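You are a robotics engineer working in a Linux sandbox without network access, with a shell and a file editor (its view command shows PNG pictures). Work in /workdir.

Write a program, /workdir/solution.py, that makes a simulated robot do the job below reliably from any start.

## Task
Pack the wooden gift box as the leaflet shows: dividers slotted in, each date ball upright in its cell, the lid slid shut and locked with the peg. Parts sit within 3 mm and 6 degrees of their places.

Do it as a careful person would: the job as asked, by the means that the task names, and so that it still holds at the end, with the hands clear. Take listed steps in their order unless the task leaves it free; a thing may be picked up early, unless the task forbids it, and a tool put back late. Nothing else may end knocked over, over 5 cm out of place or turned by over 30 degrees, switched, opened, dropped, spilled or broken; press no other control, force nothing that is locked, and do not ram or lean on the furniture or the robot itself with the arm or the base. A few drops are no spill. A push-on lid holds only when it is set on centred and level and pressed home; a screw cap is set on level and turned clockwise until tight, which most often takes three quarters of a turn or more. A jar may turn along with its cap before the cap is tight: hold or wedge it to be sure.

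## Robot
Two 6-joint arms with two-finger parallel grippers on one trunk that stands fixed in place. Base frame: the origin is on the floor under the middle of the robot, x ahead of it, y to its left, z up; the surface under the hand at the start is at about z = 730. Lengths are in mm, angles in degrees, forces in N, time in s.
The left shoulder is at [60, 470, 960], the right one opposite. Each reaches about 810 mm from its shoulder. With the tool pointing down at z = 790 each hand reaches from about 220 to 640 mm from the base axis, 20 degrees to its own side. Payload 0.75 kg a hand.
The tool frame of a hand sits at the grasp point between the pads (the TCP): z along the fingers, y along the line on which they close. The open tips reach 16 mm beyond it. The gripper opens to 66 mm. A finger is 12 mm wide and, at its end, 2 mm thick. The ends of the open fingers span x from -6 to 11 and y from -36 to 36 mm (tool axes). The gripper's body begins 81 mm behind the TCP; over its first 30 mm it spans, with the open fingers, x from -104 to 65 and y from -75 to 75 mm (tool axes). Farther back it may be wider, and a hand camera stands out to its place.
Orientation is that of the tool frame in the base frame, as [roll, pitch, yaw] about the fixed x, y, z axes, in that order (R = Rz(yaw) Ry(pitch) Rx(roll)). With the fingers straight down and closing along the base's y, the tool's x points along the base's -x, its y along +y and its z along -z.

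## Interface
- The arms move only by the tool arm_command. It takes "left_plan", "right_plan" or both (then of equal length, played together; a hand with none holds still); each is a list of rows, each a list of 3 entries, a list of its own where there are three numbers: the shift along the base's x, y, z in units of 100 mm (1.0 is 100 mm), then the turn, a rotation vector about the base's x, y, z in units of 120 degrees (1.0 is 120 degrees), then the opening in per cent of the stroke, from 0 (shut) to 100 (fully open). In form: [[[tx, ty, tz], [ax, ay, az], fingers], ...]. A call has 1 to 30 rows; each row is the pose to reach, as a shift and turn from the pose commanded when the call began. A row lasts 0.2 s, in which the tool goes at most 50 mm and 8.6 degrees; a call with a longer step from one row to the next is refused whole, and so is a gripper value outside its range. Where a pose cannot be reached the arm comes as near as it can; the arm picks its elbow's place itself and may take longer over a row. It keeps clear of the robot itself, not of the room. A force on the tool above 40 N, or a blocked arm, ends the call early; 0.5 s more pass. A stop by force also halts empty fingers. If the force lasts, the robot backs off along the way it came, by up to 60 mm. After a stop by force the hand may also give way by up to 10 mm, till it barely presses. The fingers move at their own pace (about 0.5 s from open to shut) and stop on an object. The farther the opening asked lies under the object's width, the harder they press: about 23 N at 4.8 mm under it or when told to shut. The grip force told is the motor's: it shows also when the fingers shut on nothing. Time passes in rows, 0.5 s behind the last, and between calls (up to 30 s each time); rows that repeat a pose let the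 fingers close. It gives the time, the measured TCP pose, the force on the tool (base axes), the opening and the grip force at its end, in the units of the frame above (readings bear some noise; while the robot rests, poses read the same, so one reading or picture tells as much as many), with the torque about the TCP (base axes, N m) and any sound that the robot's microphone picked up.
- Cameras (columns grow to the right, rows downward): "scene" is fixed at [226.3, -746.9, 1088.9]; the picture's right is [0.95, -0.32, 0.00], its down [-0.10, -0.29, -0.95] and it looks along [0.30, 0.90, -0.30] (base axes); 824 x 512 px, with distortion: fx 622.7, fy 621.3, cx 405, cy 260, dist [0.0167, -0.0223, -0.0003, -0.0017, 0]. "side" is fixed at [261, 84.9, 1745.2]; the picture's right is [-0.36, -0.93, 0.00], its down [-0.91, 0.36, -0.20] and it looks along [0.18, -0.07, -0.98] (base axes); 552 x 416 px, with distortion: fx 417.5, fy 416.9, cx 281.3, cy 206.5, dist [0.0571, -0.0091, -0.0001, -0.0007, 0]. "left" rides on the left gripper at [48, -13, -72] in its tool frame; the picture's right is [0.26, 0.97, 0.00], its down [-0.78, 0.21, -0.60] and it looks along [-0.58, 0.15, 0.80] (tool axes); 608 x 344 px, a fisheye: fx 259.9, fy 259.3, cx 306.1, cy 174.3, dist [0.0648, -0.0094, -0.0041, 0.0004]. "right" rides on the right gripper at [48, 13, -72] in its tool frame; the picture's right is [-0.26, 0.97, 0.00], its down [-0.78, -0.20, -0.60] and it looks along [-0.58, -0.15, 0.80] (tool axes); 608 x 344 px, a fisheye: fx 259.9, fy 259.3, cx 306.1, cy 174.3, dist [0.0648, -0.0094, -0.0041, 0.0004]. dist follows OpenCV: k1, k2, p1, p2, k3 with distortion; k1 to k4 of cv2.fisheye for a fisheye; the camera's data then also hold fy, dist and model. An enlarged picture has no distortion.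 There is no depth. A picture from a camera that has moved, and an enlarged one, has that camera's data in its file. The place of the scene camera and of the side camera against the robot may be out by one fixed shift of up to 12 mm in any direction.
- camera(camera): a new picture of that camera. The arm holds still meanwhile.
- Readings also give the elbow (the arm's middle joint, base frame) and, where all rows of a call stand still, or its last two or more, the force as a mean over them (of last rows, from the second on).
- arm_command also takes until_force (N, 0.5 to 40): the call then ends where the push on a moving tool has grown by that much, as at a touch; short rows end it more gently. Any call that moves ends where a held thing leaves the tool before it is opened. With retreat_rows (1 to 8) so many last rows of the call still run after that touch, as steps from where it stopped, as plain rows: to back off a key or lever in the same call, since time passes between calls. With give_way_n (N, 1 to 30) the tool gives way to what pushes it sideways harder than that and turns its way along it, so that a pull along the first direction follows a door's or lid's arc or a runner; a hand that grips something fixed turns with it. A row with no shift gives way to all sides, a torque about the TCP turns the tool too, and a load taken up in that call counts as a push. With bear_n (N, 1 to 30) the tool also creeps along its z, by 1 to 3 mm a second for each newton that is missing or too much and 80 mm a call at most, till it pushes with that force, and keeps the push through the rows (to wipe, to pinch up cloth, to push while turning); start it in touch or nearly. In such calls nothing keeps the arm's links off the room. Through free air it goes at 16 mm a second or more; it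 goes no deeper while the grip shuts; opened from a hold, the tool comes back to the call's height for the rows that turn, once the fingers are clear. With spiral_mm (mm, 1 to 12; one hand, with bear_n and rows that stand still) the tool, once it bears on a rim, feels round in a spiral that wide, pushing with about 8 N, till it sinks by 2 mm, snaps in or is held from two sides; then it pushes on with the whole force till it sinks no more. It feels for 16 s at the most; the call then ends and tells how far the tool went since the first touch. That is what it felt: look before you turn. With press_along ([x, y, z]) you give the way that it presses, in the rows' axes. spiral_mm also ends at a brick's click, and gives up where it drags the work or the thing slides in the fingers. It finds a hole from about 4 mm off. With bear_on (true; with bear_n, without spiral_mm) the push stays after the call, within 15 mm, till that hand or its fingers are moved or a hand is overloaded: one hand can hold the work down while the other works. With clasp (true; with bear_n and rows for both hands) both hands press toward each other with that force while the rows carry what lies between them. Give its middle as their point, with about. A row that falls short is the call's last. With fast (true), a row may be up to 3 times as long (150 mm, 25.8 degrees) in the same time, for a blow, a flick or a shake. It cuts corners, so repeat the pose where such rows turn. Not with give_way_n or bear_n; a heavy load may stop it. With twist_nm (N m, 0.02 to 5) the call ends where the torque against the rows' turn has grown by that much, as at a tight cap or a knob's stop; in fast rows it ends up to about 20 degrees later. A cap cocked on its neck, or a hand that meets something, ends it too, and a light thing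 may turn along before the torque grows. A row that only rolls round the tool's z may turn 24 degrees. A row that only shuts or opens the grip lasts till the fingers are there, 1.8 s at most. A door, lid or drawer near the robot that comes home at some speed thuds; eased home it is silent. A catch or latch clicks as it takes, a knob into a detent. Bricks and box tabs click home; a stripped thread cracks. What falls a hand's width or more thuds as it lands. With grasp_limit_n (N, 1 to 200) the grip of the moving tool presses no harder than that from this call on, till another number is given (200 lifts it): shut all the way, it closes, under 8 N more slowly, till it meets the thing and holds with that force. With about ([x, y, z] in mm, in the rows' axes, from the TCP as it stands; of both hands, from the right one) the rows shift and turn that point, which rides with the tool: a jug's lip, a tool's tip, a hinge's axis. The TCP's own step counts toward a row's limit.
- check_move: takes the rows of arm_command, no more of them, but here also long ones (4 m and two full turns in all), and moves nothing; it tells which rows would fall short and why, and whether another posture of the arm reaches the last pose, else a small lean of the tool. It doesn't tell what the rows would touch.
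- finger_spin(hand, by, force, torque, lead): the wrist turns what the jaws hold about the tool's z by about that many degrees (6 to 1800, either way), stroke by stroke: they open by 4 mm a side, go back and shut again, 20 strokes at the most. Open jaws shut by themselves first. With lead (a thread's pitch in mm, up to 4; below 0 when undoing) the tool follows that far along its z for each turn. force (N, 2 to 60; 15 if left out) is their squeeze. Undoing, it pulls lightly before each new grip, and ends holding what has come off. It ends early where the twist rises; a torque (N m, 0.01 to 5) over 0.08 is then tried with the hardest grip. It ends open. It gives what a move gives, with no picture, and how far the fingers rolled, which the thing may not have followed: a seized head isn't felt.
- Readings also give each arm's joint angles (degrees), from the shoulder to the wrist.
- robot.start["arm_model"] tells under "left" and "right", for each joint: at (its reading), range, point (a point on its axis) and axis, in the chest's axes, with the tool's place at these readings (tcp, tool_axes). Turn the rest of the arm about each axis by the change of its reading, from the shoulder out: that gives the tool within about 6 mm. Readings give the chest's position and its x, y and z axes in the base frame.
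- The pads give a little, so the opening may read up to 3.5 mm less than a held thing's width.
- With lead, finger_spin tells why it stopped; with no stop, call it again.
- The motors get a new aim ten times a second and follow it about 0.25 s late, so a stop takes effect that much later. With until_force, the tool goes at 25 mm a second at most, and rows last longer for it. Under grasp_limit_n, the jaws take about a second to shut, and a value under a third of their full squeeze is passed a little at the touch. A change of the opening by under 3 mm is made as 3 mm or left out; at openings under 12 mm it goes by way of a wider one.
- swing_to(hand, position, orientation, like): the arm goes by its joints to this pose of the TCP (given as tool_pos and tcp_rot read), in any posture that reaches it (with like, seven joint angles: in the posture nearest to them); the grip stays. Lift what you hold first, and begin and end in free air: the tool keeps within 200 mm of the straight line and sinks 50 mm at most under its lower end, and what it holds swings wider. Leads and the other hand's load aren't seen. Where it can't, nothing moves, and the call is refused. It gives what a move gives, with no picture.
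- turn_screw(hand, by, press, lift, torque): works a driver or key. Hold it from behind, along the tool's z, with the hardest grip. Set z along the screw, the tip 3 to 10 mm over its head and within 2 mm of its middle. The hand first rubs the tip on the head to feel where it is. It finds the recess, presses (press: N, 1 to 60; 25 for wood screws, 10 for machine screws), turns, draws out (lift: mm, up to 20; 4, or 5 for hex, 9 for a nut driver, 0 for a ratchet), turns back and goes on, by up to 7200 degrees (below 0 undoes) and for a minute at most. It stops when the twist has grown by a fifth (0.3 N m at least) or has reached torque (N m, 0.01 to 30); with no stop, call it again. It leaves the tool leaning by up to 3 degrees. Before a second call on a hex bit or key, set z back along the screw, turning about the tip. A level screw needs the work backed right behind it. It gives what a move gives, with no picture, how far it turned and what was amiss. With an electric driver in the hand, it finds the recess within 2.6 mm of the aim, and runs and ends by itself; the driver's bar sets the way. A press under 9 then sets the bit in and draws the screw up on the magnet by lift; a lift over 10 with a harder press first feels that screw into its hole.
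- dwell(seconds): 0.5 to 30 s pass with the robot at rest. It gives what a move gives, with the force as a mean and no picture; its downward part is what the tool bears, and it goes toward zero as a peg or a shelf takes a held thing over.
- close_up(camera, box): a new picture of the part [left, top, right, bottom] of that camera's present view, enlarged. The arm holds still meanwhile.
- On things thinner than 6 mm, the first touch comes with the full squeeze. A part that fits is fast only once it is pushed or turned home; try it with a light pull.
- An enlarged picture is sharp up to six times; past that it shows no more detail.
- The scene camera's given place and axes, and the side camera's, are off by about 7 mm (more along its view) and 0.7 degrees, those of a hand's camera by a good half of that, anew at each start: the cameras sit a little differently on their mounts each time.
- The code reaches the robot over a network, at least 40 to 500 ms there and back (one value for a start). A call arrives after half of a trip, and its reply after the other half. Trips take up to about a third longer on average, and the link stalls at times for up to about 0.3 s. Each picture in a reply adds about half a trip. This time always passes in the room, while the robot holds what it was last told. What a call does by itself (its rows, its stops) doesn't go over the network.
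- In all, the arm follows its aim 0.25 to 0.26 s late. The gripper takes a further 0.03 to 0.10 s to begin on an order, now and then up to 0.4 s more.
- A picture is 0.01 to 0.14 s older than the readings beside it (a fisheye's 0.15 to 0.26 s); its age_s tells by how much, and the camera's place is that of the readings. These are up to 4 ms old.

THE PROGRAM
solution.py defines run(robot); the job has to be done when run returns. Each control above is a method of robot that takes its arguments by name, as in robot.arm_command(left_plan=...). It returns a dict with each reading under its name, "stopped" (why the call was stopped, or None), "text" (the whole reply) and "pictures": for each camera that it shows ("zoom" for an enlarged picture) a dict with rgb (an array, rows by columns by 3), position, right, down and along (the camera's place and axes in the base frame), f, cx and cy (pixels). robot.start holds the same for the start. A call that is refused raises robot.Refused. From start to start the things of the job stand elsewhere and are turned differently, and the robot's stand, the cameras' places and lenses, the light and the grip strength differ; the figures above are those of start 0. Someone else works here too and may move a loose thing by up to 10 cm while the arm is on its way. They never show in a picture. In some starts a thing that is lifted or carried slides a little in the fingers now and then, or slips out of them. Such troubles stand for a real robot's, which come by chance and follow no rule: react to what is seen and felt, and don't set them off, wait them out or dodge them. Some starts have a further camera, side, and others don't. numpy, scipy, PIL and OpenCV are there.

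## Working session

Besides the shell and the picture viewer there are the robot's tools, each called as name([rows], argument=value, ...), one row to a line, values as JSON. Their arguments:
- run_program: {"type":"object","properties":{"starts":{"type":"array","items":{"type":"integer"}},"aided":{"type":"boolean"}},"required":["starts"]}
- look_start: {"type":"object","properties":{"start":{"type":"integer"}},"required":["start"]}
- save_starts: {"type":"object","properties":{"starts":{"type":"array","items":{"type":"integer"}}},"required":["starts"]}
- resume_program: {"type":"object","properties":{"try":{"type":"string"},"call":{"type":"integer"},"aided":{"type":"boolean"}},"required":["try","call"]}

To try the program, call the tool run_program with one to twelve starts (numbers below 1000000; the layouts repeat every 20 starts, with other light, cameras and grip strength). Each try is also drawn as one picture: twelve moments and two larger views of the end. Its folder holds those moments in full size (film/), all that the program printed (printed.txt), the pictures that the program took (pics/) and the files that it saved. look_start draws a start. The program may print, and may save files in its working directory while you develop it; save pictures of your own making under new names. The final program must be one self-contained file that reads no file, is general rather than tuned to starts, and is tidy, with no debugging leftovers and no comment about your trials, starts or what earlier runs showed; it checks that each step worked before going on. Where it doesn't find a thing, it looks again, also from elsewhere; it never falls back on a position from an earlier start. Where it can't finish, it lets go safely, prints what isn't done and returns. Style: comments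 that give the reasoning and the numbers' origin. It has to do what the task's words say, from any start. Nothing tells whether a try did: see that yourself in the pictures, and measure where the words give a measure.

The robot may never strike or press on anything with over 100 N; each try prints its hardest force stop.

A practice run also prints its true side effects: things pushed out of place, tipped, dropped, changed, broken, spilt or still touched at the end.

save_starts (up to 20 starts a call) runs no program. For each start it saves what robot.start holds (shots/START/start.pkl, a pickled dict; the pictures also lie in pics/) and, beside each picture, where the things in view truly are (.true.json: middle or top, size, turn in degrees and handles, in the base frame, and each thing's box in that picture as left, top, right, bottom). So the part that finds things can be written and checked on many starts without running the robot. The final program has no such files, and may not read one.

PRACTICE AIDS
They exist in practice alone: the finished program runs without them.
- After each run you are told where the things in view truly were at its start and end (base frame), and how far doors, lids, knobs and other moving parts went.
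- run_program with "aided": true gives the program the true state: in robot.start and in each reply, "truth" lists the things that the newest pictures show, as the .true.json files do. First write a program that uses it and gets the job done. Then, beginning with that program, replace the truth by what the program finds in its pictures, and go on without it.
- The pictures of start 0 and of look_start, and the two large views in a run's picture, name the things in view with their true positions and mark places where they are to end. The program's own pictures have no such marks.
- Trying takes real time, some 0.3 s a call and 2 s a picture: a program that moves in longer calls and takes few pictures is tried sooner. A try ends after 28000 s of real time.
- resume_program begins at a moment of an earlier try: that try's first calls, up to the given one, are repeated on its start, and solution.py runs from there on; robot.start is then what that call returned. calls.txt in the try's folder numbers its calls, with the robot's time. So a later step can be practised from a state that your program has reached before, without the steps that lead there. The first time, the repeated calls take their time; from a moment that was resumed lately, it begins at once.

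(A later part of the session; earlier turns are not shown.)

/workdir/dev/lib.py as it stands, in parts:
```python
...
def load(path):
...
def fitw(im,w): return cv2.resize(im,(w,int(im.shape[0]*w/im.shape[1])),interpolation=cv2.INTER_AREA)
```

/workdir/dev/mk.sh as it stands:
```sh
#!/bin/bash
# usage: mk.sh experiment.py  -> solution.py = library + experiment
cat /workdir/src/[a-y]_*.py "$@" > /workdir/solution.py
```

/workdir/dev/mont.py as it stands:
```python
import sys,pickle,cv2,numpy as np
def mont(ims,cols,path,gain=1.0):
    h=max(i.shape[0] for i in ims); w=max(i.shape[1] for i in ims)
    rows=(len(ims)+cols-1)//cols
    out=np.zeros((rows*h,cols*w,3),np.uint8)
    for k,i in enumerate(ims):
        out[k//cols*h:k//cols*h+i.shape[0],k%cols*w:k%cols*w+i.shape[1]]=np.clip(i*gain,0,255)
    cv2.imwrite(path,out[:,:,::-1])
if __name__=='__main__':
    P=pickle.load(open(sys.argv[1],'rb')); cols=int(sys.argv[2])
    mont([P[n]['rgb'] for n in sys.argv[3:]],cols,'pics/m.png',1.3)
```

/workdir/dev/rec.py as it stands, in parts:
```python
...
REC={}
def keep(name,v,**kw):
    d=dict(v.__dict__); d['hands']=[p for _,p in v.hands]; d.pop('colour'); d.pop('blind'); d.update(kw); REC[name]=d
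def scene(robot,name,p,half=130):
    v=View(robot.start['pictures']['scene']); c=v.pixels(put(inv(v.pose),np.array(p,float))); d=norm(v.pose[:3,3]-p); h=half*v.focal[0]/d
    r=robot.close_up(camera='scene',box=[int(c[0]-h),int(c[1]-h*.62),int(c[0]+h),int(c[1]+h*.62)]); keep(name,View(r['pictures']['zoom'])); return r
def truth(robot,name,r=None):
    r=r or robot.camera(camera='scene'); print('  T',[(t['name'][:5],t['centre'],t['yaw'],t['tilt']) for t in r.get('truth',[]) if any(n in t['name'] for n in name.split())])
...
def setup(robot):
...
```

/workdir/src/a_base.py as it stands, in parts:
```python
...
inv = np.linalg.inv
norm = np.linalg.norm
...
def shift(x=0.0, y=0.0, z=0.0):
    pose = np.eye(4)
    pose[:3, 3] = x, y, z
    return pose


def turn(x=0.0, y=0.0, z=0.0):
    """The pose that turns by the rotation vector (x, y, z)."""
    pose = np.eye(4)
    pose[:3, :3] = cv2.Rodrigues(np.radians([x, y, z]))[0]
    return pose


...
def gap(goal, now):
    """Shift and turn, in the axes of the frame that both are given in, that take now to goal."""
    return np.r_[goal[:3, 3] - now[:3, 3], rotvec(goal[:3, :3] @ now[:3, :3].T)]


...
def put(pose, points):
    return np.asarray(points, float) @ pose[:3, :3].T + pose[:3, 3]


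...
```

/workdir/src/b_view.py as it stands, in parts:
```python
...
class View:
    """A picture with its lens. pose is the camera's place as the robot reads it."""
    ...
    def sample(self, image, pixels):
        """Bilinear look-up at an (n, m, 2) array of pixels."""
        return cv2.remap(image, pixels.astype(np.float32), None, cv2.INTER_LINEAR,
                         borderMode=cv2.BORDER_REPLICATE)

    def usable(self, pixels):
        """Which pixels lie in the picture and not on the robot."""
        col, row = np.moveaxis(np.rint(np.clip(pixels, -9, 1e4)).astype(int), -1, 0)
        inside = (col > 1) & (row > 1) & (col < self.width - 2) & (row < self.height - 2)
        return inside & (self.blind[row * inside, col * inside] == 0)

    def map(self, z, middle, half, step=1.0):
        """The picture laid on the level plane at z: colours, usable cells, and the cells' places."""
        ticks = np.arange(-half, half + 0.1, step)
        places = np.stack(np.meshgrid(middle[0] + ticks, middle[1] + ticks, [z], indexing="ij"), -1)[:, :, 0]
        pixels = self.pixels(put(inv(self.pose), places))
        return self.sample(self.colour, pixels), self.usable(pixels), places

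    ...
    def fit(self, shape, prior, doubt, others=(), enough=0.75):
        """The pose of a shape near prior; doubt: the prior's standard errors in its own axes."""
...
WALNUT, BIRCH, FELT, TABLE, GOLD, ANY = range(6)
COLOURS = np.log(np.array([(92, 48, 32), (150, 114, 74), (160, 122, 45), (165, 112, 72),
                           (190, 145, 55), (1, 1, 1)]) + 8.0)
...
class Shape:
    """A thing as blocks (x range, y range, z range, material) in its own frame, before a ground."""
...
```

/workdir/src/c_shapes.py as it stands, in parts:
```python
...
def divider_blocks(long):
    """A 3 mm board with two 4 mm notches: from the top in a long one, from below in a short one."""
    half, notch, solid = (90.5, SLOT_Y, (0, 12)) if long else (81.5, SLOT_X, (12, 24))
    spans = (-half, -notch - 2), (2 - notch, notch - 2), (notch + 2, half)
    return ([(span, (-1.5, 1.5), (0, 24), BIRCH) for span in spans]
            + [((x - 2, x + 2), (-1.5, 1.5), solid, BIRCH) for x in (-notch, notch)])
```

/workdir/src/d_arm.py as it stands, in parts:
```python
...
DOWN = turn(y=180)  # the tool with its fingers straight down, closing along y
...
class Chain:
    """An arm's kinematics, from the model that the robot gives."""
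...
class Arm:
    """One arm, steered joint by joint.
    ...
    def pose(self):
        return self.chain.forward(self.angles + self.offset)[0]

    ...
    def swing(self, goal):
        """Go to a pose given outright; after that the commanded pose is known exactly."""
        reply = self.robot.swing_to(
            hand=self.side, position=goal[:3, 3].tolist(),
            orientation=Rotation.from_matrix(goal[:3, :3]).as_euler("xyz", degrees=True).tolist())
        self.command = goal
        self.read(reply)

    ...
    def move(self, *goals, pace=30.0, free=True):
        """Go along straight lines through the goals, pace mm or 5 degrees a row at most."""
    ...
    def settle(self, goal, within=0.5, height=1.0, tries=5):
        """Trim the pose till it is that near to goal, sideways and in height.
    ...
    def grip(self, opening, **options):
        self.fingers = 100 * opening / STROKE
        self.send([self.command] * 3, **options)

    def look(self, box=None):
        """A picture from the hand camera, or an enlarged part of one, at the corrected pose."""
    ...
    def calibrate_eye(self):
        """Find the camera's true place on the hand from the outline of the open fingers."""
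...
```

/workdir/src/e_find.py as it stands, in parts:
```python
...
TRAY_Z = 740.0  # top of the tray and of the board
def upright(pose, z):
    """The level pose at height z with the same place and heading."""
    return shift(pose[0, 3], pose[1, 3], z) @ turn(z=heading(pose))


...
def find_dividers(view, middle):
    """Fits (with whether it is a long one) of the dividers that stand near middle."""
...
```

View /workdir/pics/m.png

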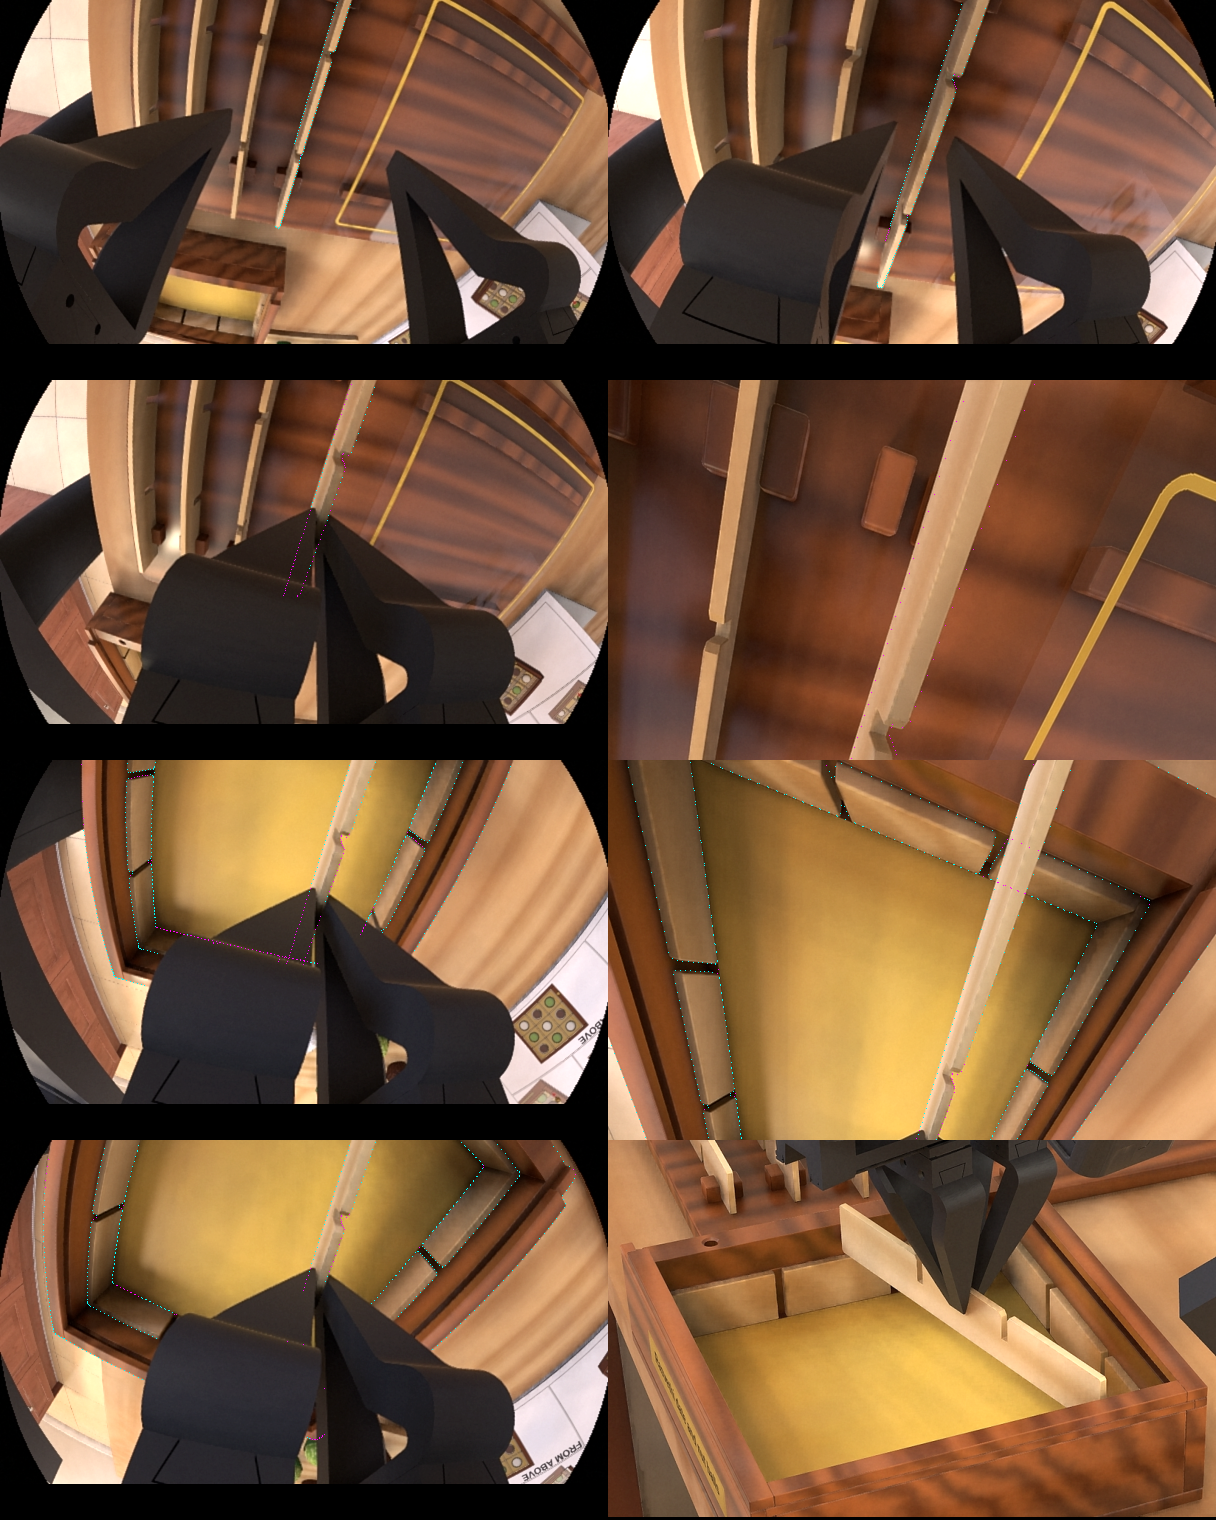

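```bash
cd /workdir; cat > dev/e5.py <<'E'
def exp(robot):
    L,R,S,W=setup(robot)
    L.move(shift(390,350,930)@turn(z=-90)@DOWN); v=L.look()
    ds=find_dividers(v,(390,300))
    longs=sorted([f.pose for f,l in ds if l],key=lambda p:p[0,3])
    DS=Shape(divider_blocks(True),WALNUT,1.0)
    G=shift(-3,0,27)@turn(x=180)
    D=upright(longs[-1],TRAY_Z)
    L.move(shift(0,0,45)@D@G); v=L.look(); D=v.fit(DS,D,[3,3,2,.5,.5,1]).pose
    L.grip(22); L.move(D@G,pace=12); L.settle(D@G,1,1); L.grip(0)
    H=inv(L.pose)@D
    L.move(shift(0,0,40)@L.pose,pace=15)
    v=L.look([240,0,400,160]); f=v.fit(DS,L.pose@H,[2,1,1,1,1,1]); print('held',f.share,f.count,gap(inv(L.pose)@f.pose,H),f.spread)
    H=inv(L.pose)@f.pose; print('H',gap(H,inv(G)))
    SL=shift(26.5,0,6)@turn(z=90)
    P=W@SL
    L.move(shift(0,0,40)@L.pose,P@shift(0,0,60)@turn(z=15)@inv(H))
    L.move(P@shift(0,0,28)@turn(z=15)@inv(H),pace=10)
    def measure(tag):
        nonlocal W,H,P
        v=L.look([110,0,454,344]); f=v.fit(S,W,[1.5,1.5,1,.5,.5,1],[(DS,L.pose@H)]); W=f.pose; P=W@SL
        g=v.fit(DS,L.pose@H,[.5,.3,.3,.2,.2,.2],[(S,W)]); keep(tag,v,fit=g.pose,box=W)
        e=gap(inv(P)@g.pose,np.eye(4)); print(tag,'%.2f %.2f'%(f.share,g.share),g.count,'err',e,'dH',gap(inv(L.pose)@g.pose,H))
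        return g.pose
    measure('in')
    for n,off in enumerate((0,1.0,-1.0,0.5,1.6)):
        want=shift(0,off,25.5)
        if n==0: L.settle(P@shift(0,0,27)@turn(z=15)@inv(H),.4,1); measure('y')
        L.move(P@want@inv(H),pace=6,free=False)
        for k in range(4):
            g=measure(f'm{n}_{k}'); e=gap(inv(P)@g,want)
            if abs(e[1])<.2 and abs(e[5])<.12 and -1.2<e[2]<1.2: break
            L.settle(P@want@inv(g)@L.pose,.15,1,2)
        L.grip(12); r=scene(robot,f's{n}',W[:3,3]+(0,0,30)); truth(robot,'long box',r)
        t=[t for t in r['truth'] if 'long' in t['name'] and t['centre'][1]<150][0]
        if t['centre'][2]>749:
            for dy in (-6,6,0): L.move(P@shift(0,dy,25.5)@inv(H),pace=2,free=False)
            r=scene(robot,f's{n}b',W[:3,3]+(0,0,30)); truth(robot,'long box',r)
            t=[t for t in r['truth'] if 'long' in t['name'] and t['centre'][1]<150][0]
            if t['centre'][2]>749: return
        L.grip(20); L.move(P@inv(H),pace=8); L.settle(P@inv(H),.5,1); L.grip(0); L.move(P@shift(0,0,26)@inv(H),pace=5,free=False)
E
dev/mk.sh dev/rec.py dev/e5.py
```

```text
(no output)
```

run_program(starts=[3], aided=true)

```text
start 3: the program ran to its end; ended at 128 s after 98 calls; force stops 0; side effects: gift long1 is still touched; picture: runs/009_start3/film.png
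truly, at the start (base frame, mm): wooden gift box middle [479.0, 50.0, 757.0], turned -89.0 degrees; long divider middle [419.0, 290.0, 752.0], turned -90.0 degrees; short divider middle [355.0, 290.0, 752.0], turned -90.0 degrees; long divider middle [451.0, 290.0, 752.0], turned -90.0 degrees; short divider middle [387.0, 290.0, 752.0], turned -90.0 degrees; coconut date ball middle [448.0, -135.0, 756.0], turned -90.0 degrees; coconut date ball middle [448.0, -205.0, 756.0], turned -90.0 degrees; coconut date ball middle [448.0, -275.0, 756.0], turned -90.0 degrees; pistachio date ball middle [523.0, -135.0, 756.0], turned -90.0 degrees; pistachio date ball middle [523.0, -205.0, 756.0], turned -90.0 degrees; pistachio date ball middle [523.0, -275.0, 756.0], turned -90.0 degrees; cocoa date ball middle [598.0, -135.0, 756.0], turned -90.0 degrees; cocoa date ball middle [598.0, -205.0, 756.0], turned -90.0 degrees; cocoa date ball middle [598.0, -275.0, 756.0], turned -90.0 degrees; sliding window lid middle [570.0, 290.0, 757.0], turned -90.0 degrees; brass peg middle [383.0, -291.0, 760.0], turned -90.0 degrees
truly, at the end (base frame, mm): wooden gift box middle [380.0, 33.0, 757.0], turned -90.0 degrees; long divider middle [419.0, 290.0, 752.0], turned -90.0 degrees; short divider middle [355.0, 290.0, 752.0], turned -90.0 degrees; long divider middle [404.0, 30.0, 771.0], turned -89.0 degrees; short divider middle [387.0, 290.0, 752.0], turned -90.0 degrees; coconut date ball middle [448.0, -135.0, 756.0], turned -90.0 degrees; coconut date ball middle [448.0, -205.0, 756.0], turned -90.0 degrees; coconut date ball middle [448.0, -275.0, 756.0], turned -90.0 degrees; pistachio date ball middle [523.0, -135.0, 756.0], turned -90.0 degrees; pistachio date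 ball middle [523.0, -205.0, 756.0], turned -90.0 degrees; pistachio date ball middle [523.0, -275.0, 756.0], turned -90.0 degrees; cocoa date ball middle [598.0, -135.0, 756.0], turned -90.0 degrees; cocoa date ball middle [598.0, -205.0, 756.0], turned -90.0 degrees; cocoa date ball middle [598.0, -275.0, 756.0], turned -90.0 degrees; sliding window lid middle [570.0, 290.0, 757.0], turned -90.0 degrees; brass peg middle [383.0, -291.0, 760.0], turned -90.0 degrees
True [ 50.62 -15.79 -72.32]
True [ 49.95  17.44 -77.16]
0.8885448916408669 [ 4.09  3.95  1.34 -0.35  0.24  0.75]
held 0.941747572815534 97 [-0.1  -0.06  0.23 -0.54 -0.14  0.02] [0.31 0.13 0.95 0.2  0.58 0.11]
H [ 0.08  0.1   0.23 -0.5  -0.14  0.08]
in 0.97 0.98 116 err [ 1.36 -1.76 25.86 -0.05 -0.03 15.14] dH [-0.11 -0.14  0.    0.    0.02  0.03]
y 0.96 0.98 116 err [ 0.85  0.35 26.7   0.21 -0.23 15.05] dH [-0.11 -0.15  0.    0.01  0.03  0.05]
m0_0 0.90 0.97 115 err [ 0.39 -0.07 25.96  0.13 -0.21  0.05] dH [-0.24 -0.15 -0.02  0.04  0.04  0.02]
  T [('woode', [379.0, 32.0, 757.0], -90.0, 0), ('long ', [419.0, 290.0, 752.0], -90.0, 0), ('long ', [406.0, 29.0, 748.0], -90.0, 0)]
m1_0 0.89 0.97 115 err [-0.91  0.92 23.25  0.29 -0.05 -0.32] dH [-0.07 -0.01 -0.08  0.16  0.05  0.01]
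m1_1 0.88 0.97 115 err [-0.04  2.77 24.11  0.19 -0.32 -0.15] dH [-0.08 -0.02 -0.09  0.19  0.06  0.09]
m1_2 0.90 0.97 115 err [-0.2   0.76 25.73 -0.09 -0.03  0.18] dH [-0.08 -0.02 -0.11  0.22  0.08  0.13]
m1_3 0.90 0.97 115 err [ 0.1   1.33 25.59 -0.04 -0.04  0.08] dH [-0.08 -0.01 -0.11  0.22  0.08  0.13]
  T [('woode', [380.0, 33.0, 757.0], -90.0, 0), ('long ', [419.0, 290.0, 752.0], -90.0, 0), ('long ', [406.0, 30.0, 748.0], -90.0, 0)]
m2_0 0.90 0.97 116 err [-0.25 -1.43 25.06 -0.03  0.08 -0.35] dH [ 0.08 -0.16 -0.01  0.08  0.04  0.1 ]
m2_1 0.90 0.97 115 err [ 0.18 -1.34 24.36 -0.2   0.05 -0.19] dH [ 0.13 -0.18 -0.02  0.12  0.05  0.16]
m2_2 0.90 0.97 115 err [ 0.28 -1.97 26.77  0.07  0.08 -0.04] dH [ 0.11 -0.16 -0.    0.07  0.04  0.14]
m2_3 0.88 0.97 115 err [-0.27 -1.73 24.92 -0.19  0.12 -0.29] dH [ 0.11 -0.16 -0.02  0.1   0.06  0.21]
  T [('woode', [380.0, 33.0, 757.0], -90.0, 0), ('long ', [419.0, 290.0, 752.0], -90.0, 0), ('long ', [406.0, 30.0, 772.0], -89.0, 11)]
  T [('woode', [380.0, 33.0, 757.0], -90.0, 0), ('long ', [419.0, 290.0, 752.0], -90.0, 0), ('long ', [404.0, 30.0, 771.0], -89.0, 19)]
```

```bash
cd /workdir; cat > dev/e6.py <<'E'
def exp(robot):
    L=Arm(robot,'left'); R=Arm(robot,'right')
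    L.swing(shift(400,330,950)@DOWN); R.swing(shift(420,-300,900)@DOWN)
    R.calibrate_eye()
    v=View(robot.start['pictures']['scene']); c=v.pose[:3,3]; print(c)
    p=np.array([400,-330,1000.]); d=p-c; az=np.degrees(np.arctan2(d[1],d[0])); el=np.degrees(np.arctan2(-d[2],norm(d[:2]))); print(az,el)
    R.grip(35)
    for k,a in enumerate((0,-45,-90,-135,-180)):
        g=shift(*p)@turn(z=az)@turn(z=a)@DOWN
        R.move(g); r=scene(robot,f'f{k}',p+(0,0,45),125); REC[f'f{k}']['tp']=R.pose
E
dev/mk.sh dev/rec.py dev/e6.py
```

```text
(no output)
```

run_program(starts=[3], aided=true)

```text
start 3: the program ran to its end; ended at 21 s after 14 calls; force stops 0; side effects: none; picture: runs/010_start3/film.png
truly, at the start (base frame, mm): wooden gift box middle [479.0, 50.0, 757.0], turned -89.0 degrees; long divider middle [419.0, 290.0, 752.0], turned -90.0 degrees; short divider middle [355.0, 290.0, 752.0], turned -90.0 degrees; long divider middle [451.0, 290.0, 752.0], turned -90.0 degrees; short divider middle [387.0, 290.0, 752.0], turned -90.0 degrees; coconut date ball middle [448.0, -135.0, 756.0], turned -90.0 degrees; coconut date ball middle [448.0, -205.0, 756.0], turned -90.0 degrees; coconut date ball middle [448.0, -275.0, 756.0], turned -90.0 degrees; pistachio date ball middle [523.0, -135.0, 756.0], turned -90.0 degrees; pistachio date ball middle [523.0, -205.0, 756.0], turned -90.0 degrees; pistachio date ball middle [523.0, -275.0, 756.0], turned -90.0 degrees; cocoa date ball middle [598.0, -135.0, 756.0], turned -90.0 degrees; cocoa date ball middle [598.0, -205.0, 756.0], turned -90.0 degrees; cocoa date ball middle [598.0, -275.0, 756.0], turned -90.0 degrees; sliding window lid middle [570.0, 290.0, 757.0], turned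 -90.0 degrees; brass peg middle [383.0, -291.0, 760.0], turned -90.0 degrees
truly, at the end (base frame, mm): wooden gift box middle [479.0, 50.0, 757.0], turned -89.0 degrees; long divider middle [419.0, 290.0, 752.0], turned -90.0 degrees; short divider middle [355.0, 290.0, 752.0], turned -90.0 degrees; long divider middle [451.0, 290.0, 752.0], turned -90.0 degrees; short divider middle [387.0, 290.0, 752.0], turned -90.0 degrees; coconut date ball middle [448.0, -135.0, 756.0], turned -90.0 degrees; coconut date ball middle [448.0, -205.0, 756.0], turned -90.0 degrees; coconut date ball middle [448.0, -275.0, 756.0], turned -90.0 degrees; pistachio date ball middle [523.0, -135.0, 756.0], turned -90.0 degrees; pistachio date ball middle [523.0, -205.0, 756.0], turned -90.0 degrees; pistachio date ball middle [523.0, -275.0, 756.0], turned -90.0 degrees; cocoa date ball middle [598.0, -135.0, 756.0], turned -90.0 degrees; cocoa date ball middle [598.0, -205.0, 756.0], turned -90.0 degrees; cocoa date ball middle [598.0, -275.0, 756.0], turned -90.0 degrees; sliding window lid middle [570.0, 290.0, 757.0], turned -90.0 degrees; brass peg middle [383.0, -291.0, 760.0], turned -90.0 degrees
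[ 171.2 -670.4 1249.2]
56.09296274750905 31.282244579533085
```

```bash
cd /workdir; python - <<'E'
import sys; sys.path.insert(0,'dev')
from lib import *
R=load('runs/010_start3')
mont([R[f'f{k}'].rgb[:,112:712] for k in (0,1,2,4)],2,'pics/m.png',1.6)
E
```

```text
(no output)
```

View /workdir/pics/m.png

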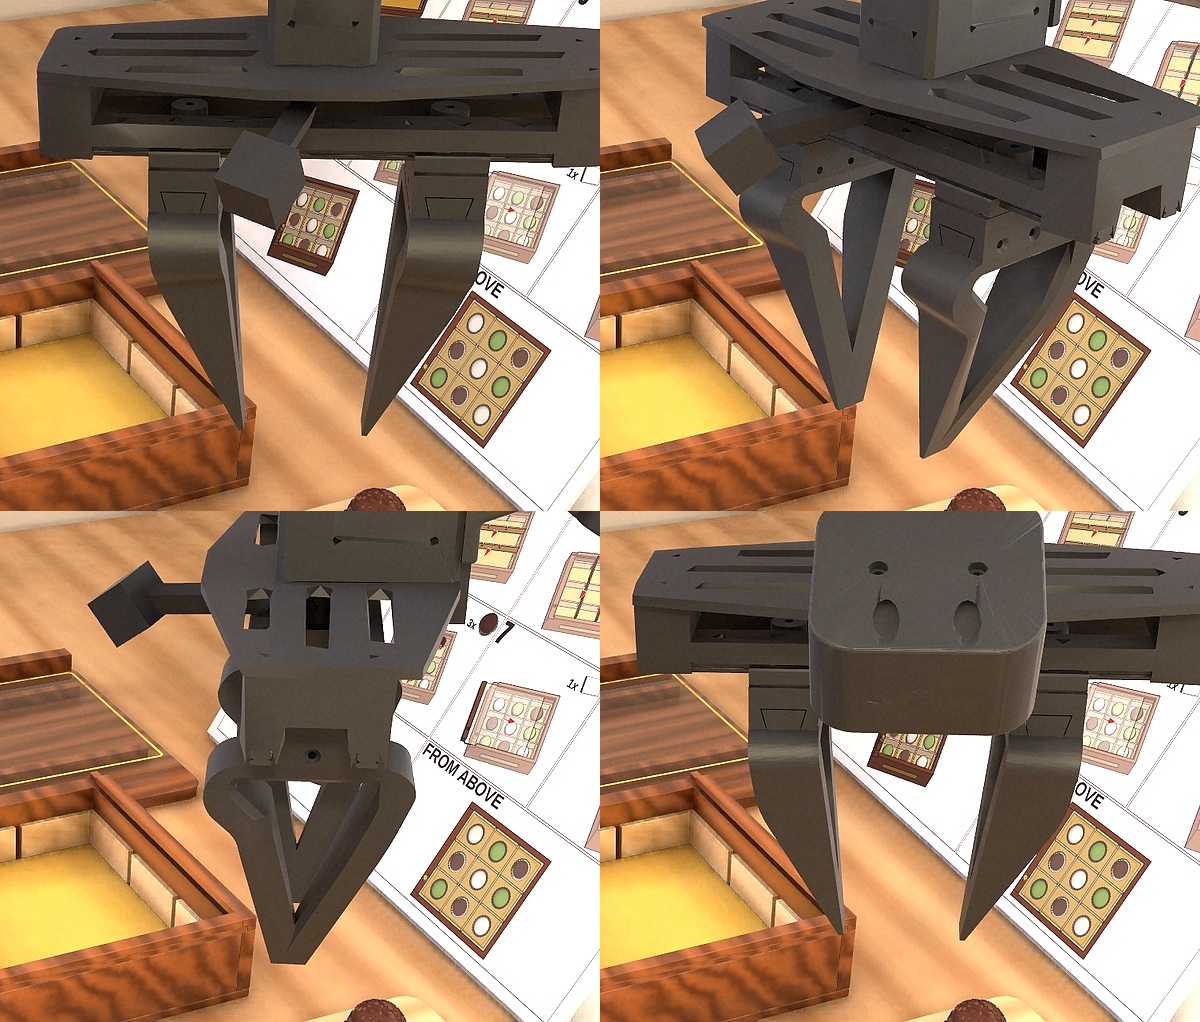

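```bash
cd /workdir; cat > dev/cells.py <<'E'
from lib import *
start=pickle.load(open('shots/3/start.pkl','rb'))
ch=Chain(start,'right')
def finger_points(o):
    P=[]
    for b in np.arange(0,56,1.5):
        x0,x1,y=-0.8-0.42*b,9.1+0.22*b+8*(b>46),o/2+min(1.3+0.45*b,24)
        for s in (-1,1):
            P+=[(x,s*y,16-b) for x in np.linspace(x0,x1,5)]+[(x,s*(o/2+.1*b),16-b) for x in (x0,x1)]
    return np.array(P)
body=np.array([(x,y,z) for x,ys,z in [(20,85,-81),(-20,85,-81),(66,23,-72),(-104,23,-81),(32,42,-40),(-32,42,-40),(32,18,-40),(-32,18,-40)] for y in np.linspace(-ys,ys,9)])
blocks=[((-91,91),(-100,105),(0,6))]+[((s*82,s*91),(-100,105),(0,55)) for s in (-1,1)]+[((-91,91),(-100,-91),(0,55)),((-91,91),(91,105),(0,46))]
blocks+=[((s*78,s*82),(-91,91),(0,30)) for s in (-1,1)]+[((-82,82),(s*87,s*91),(0,30)) for s in (-1,1)]
blocks+=[((s*25,s*28),(-91,91),(0,30)) for s in (-1,1)]+[((-82,82),(s*28,s*31),(0,30)) for s in (-1,1)]
B=np.sort(np.array(blocks,float),axis=2)
def clear(P):
    d=np.maximum(B[None,:,:,0]-P[:,None],P[:,None]-B[None,:,:,1])
    return (norm(np.maximum(d,0),axis=2)+np.minimum(d.max(2),0)).min()
import sys
BX=np.array([375,30]); o=float(sys.argv[1]); zc=float(sys.argv[2]); rolls=eval(sys.argv[3])
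F=np.vstack([finger_points(o),body])
for cx in (53,0,-53):
  for cy in (59,0,-59):
    res=[]
    for yaw in range(-180,180,10):
      for tilt in range(-20,36,5):
        for roll in rolls:
            T=shift(cx,cy,zc)@turn(z=yaw)@turn(y=-tilt)@turn(x=roll)@DOWN@shift(-4,0,-12)
            w=put(T,(0,0,-200))[:2]+BX-(60,-470)
            if norm(w)>585: continue
            res.append((round(clear(put(T,F)),1),yaw,tilt,roll,round(norm(w))))
    res.sort(reverse=True)
    print(cx,cy,[tuple(map(float,r)) for r in res[:2]], [tuple(map(float,r)) for r in res if -20<=r[1]<=150 and r[2]>=15][:2])
E
python dev/cells.py 40 22 "[0]"; python dev/cells.py 40 22 "[-10,0,10]"
```

```text
53 59 [(-1.0, 50.0, 25.0, 0.0, 584.0), (-1.2, 50.0, 30.0, 0.0, 568.0)] [(-1.0, 50.0, 25.0, 0.0, 584.0), (-1.2, 50.0, 30.0, 0.0, 568.0)]
53 0 [(-0.1, 0.0, 20.0, 0.0, 583.0), (-0.3, -180.0, -20.0, 0.0, 579.0)] [(-0.1, 0.0, 20.0, 0.0, 583.0), (-0.4, 0.0, 25.0, 0.0, 574.0)]
53 -59 [(-0.8, 140.0, -10.0, 0.0, 576.0), (-0.9, -40.0, 20.0, 0.0, 579.0)] [(-1.2, -20.0, 35.0, 0.0, 546.0), (-1.4, -20.0, 30.0, 0.0, 548.0)]
0 59 [(-0.9, 40.0, 20.0, 0.0, 578.0), (-1.0, 50.0, 25.0, 0.0, 557.0)] [(-0.9, 40.0, 20.0, 0.0, 578.0), (-1.0, 50.0, 25.0, 0.0, 557.0)]
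0 0 [(1.0, 40.0, 5.0, 0.0, 577.0), (1.0, 0.0, 5.0, 0.0, 583.0)] [(0.5, 0.0, 15.0, 0.0, 565.0), (-0.1, 0.0, 20.0, 0.0, 557.0)]
0 -59 [(-0.8, 140.0, -10.0, 0.0, 547.0), (-0.8, 40.0, -10.0, 0.0, 581.0)] [(-1.2, -20.0, 35.0, 0.0, 523.0), (-1.3, 90.0, 20.0, 0.0, 488.0)]
-53 59 [(-1.2, 130.0, 30.0, 0.0, 582.0), (-1.4, 130.0, 35.0, 0.0, 578.0)] [(-1.2, 130.0, 30.0, 0.0, 582.0), (-1.4, 130.0, 35.0, 0.0, 578.0)]
-53 0 [(1.3, 0.0, 0.0, 0.0, 566.0), (1.3, -180.0, 0.0, 0.0, 563.0)] [(0.5, 0.0, 15.0, 0.0, 543.0), (-0.7, 10.0, 15.0, 0.0, 535.0)]
-53 -59 [(-0.8, 40.0, -10.0, 0.0, 552.0), (-0.9, -140.0, 20.0, 0.0, 578.0)] [(-3.1, -10.0, 20.0, 0.0, 493.0), (-3.5, -10.0, 15.0, 0.0, 497.0)]
53 59 [(-1.0, 50.0, 25.0, 0.0, 584.0), (-1.2, 60.0, 25.0, -10.0, 584.0)] [(-1.0, 50.0, 25.0, 0.0, 584.0), (-1.2, 60.0, 25.0, -10.0, 584.0)]
53 0 [(-0.1, 0.0, 20.0, 0.0, 583.0), (-0.3, -180.0, -20.0, 0.0, 579.0)] [(-0.1, 0.0, 20.0, 0.0, 583.0), (-0.4, 0.0, 25.0, 0.0, 574.0)]
53 -59 [(-0.8, 140.0, -10.0, 0.0, 576.0), (-0.9, -40.0, 20.0, 0.0, 579.0)] [(-1.2, -10.0, 20.0, -10.0, 578.0), (-1.2, -20.0, 35.0, 0.0, 546.0)]
0 59 [(-0.9, 40.0, 20.0, 0.0, 578.0), (-1.0, 50.0, 25.0, 0.0, 557.0)] [(-0.9, 40.0, 20.0, 0.0, 578.0), (-1.0, 50.0, 25.0, 0.0, 557.0)]
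0 0 [(1.0, 40.0, 5.0, 0.0, 577.0), (1.0, 0.0, 5.0, 0.0, 583.0)] [(0.5, 0.0, 15.0, 0.0, 565.0), (-0.1, 0.0, 20.0, 0.0, 557.0)]
0 -59 [(-0.8, 140.0, -10.0, 0.0, 547.0), (-0.8, 40.0, -10.0, 0.0, 581.0)] [(-1.2, -10.0, 20.0, -10.0, 551.0), (-1.2, -20.0, 35.0, 0.0, 523.0)]
-53 59 [(-1.2, 130.0, 30.0, 0.0, 582.0), (-1.2, 20.0, 5.0, 10.0, 582.0)] [(-1.2, 130.0, 30.0, 0.0, 582.0), (-1.3, 10.0, 15.0, 10.0, 559.0)]
-53 0 [(1.3, 0.0, 0.0, 0.0, 566.0), (1.3, -180.0, 0.0, 0.0, 563.0)] [(0.5, 0.0, 15.0, 0.0, 543.0), (-0.7, 10.0, 15.0, 0.0, 535.0)]
-53 -59 [(-0.8, 40.0, -10.0, 0.0, 552.0), (-0.9, -140.0, 20.0, 0.0, 578.0)] [(-1.3, -10.0, 15.0, -10.0, 533.0), (-1.4, 120.0, 15.0, 10.0, 524.0)]
```

```bash
cd /workdir; python - <<'E'
import sys; sys.path.insert(0,'dev')
from lib import *
# colours of balls / peg relative to the board around, from the start pictures
acc={}
for s in range(20):
    st=pickle.load(open(f'shots/{s}/start.pkl','rb')); v=View(st['pictures']['right'])
    tj=json.load(open(glob.glob(f'shots/{s}/pics/*right*.true.json')[0]))
    for t in tj['things']:
        if 'ball' in t['name'] or 'peg' in t['name']:
            l,tp,r,b=t['box']; c=np.array([(l+r)/2,(tp+b)/2]); R=(r-l)/2
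            a=np.linspace(0,6.28,24); ring=np.stack([np.cos(a),np.sin(a)],-1)
            if not v.usable((c+ring*R*1.6)[None]).all(): continue
            inner=np.median(np.log(v.sample(v.colour,(c+ring*R*.4)[None]))[0],0); outer=np.median(np.log(v.sample(v.colour,(c+ring*R*1.6)[None]))[0],0)
            acc.setdefault(t['name'],[]).append(inner-outer)
for k,a in acc.items():
    a=np.array(a); m=np.median(a,0); print(k,len(a),m,a.std(0),(a-a.mean(1,keepdims=True)).std(0),np.exp(COLOURS[BIRCH]+m)-8)
ims=[]
for s in (1,5,12,16):
    f=glob.glob(f'shots/{s}/pics/*side.png') or glob.glob(f'shots/{s}/pics/*scene.png'); ims.append(fitw(cv2.imread(f[0])[:,:,::-1],552))
mont(ims,2,'pics/m.png',1.3)
E
```

```text
Traceback (most recent call last):
  File "<stdin>", line 10, in <module>
KeyError: 'box'
```

View /workdir/pics/m.png

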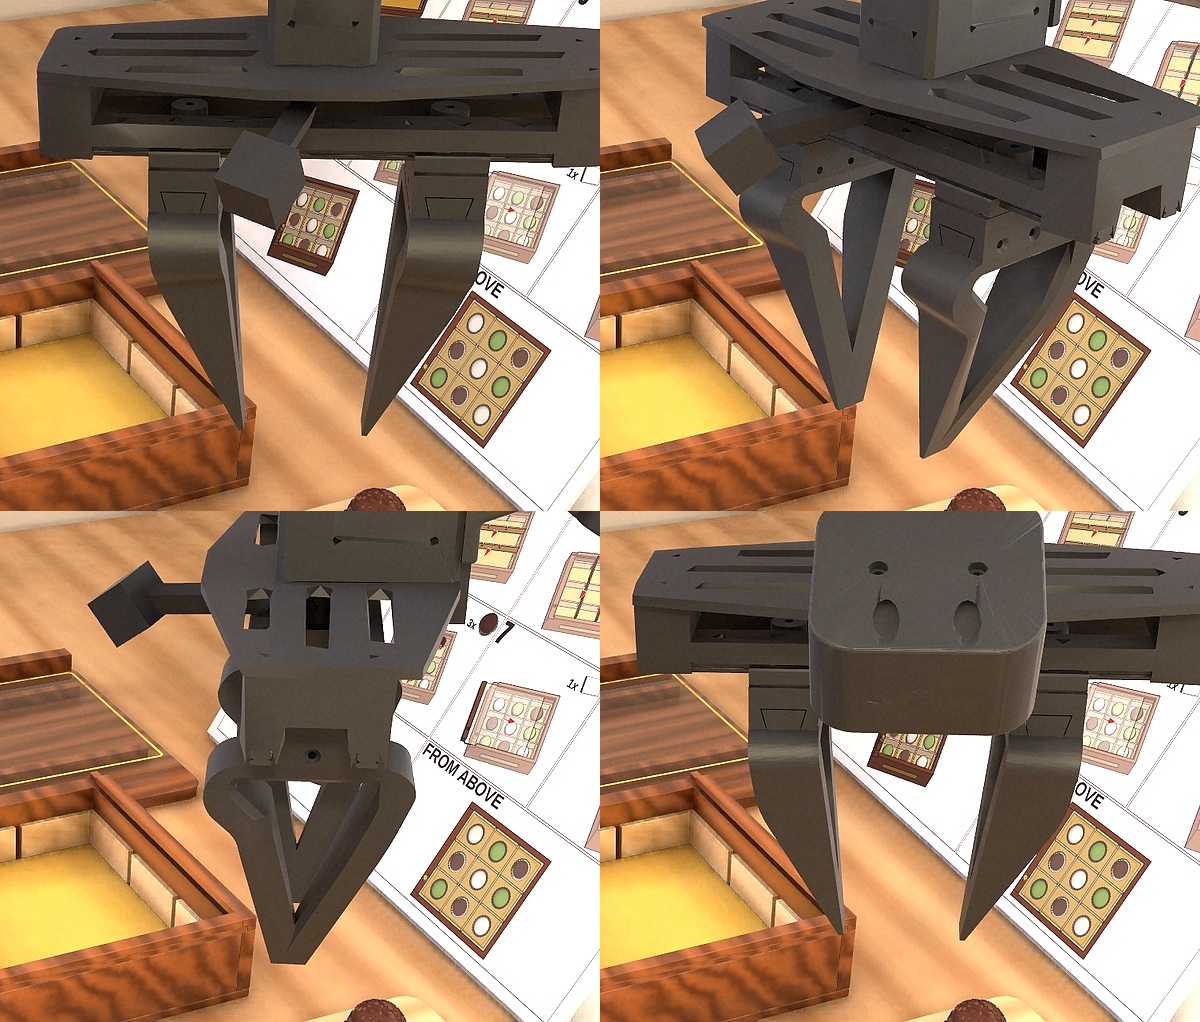

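```bash
cd /workdir; python - <<'E'
import sys; sys.path.insert(0,'dev')
from lib import *
acc={}
for s in range(20):
    st=pickle.load(open(f'shots/{s}/start.pkl','rb')); v=View(st['pictures']['right'])
    tj=json.load(open(glob.glob(f'shots/{s}/pics/*right*.true.json')[0]))
    for t in tj['things']:
        if ('ball' in t['name'] or 'peg' in t['name']) and 'box' in t:
            l,tp,r,b=t['box']; c=np.array([(l+r)/2,(tp+b)/2]); R=(r-l)/2
            a=np.linspace(0,6.28,24); ring=np.stack([np.cos(a),np.sin(a)],-1)
            if not v.usable((c+ring*R*1.6)[None]).all(): continue
            inner=np.median(np.log(v.sample(v.colour,(c+ring*R*.4)[None]))[0],0); outer=np.median(np.log(v.sample(v.colour,(c+ring*R*1.6)[None]))[0],0)
            acc.setdefault(t['name'],[]).append(inner-outer)
for k,a in acc.items():
    a=np.array(a); m=np.median(a,0); print(k,len(a),m,a.std(0),(a-a.mean(1,keepdims=True)).std(0),np.exp(COLOURS[BIRCH]+m)-8)
ims=[]
for s in range(20):
    st=pickle.load(open(f'shots/{s}/start.pkl','rb'))
    if 'side' in st['pictures'] and len(ims)<4:
        v=View(st['pictures']['side']); c,u,p=v.map(731,(540,0),400,1.6); im=np.ascontiguousarray(np.clip(c[::-1,::-1]*1.3,0,255).astype(np.uint8))
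        for x in (300,400,500,600,700,800): cv2.putText(im,str(x),(0,int((940-x)/1.6)+3),0,.35,(0,255,255)); im[int((940-x)/1.6),::6]=(0,255,255)
        for y in (-300,-200,-100,0,100,200,300): cv2.putText(im,str(y),(int((400-y)/1.6)-10,10),0,.35,(0,255,255)); im[::6,int((400-y)/1.6)]=(0,255,255)
        ims.append(im[:430]); print(s,v.pose[:3,3])
mont(ims,2,'pics/m.png')
E
```

```text
coconut date ball 59 [0.25 0.41 0.71] [0.04 0.05 0.05] [0.01 0.01 0.02] [194.41 175.69 158.47]
pistachio date ball 51 [-0.22  0.09 -0.2 ] [0.07 0.07 0.07] [0.02 0.01 0.03] [119.19 125.77  59.  ]
cocoa date ball 53 [-0.84 -1.07 -0.93] [0.08 0.1  0.09] [0.01 0.01 0.01] [60.49 33.65 24.49]
brass peg 19 [-0.27 -0.37 -0.88] [0.05 0.05 0.06] [0.01 0.01 0.02] [112.59  76.45  25.96]
0 [ 261.    84.9 1745.2]
1 [ 277.5   60.6 1746.5]
2 [ 235.9  -24.9 1762. ]
3 [ 155.  -137.  2057.8]
```

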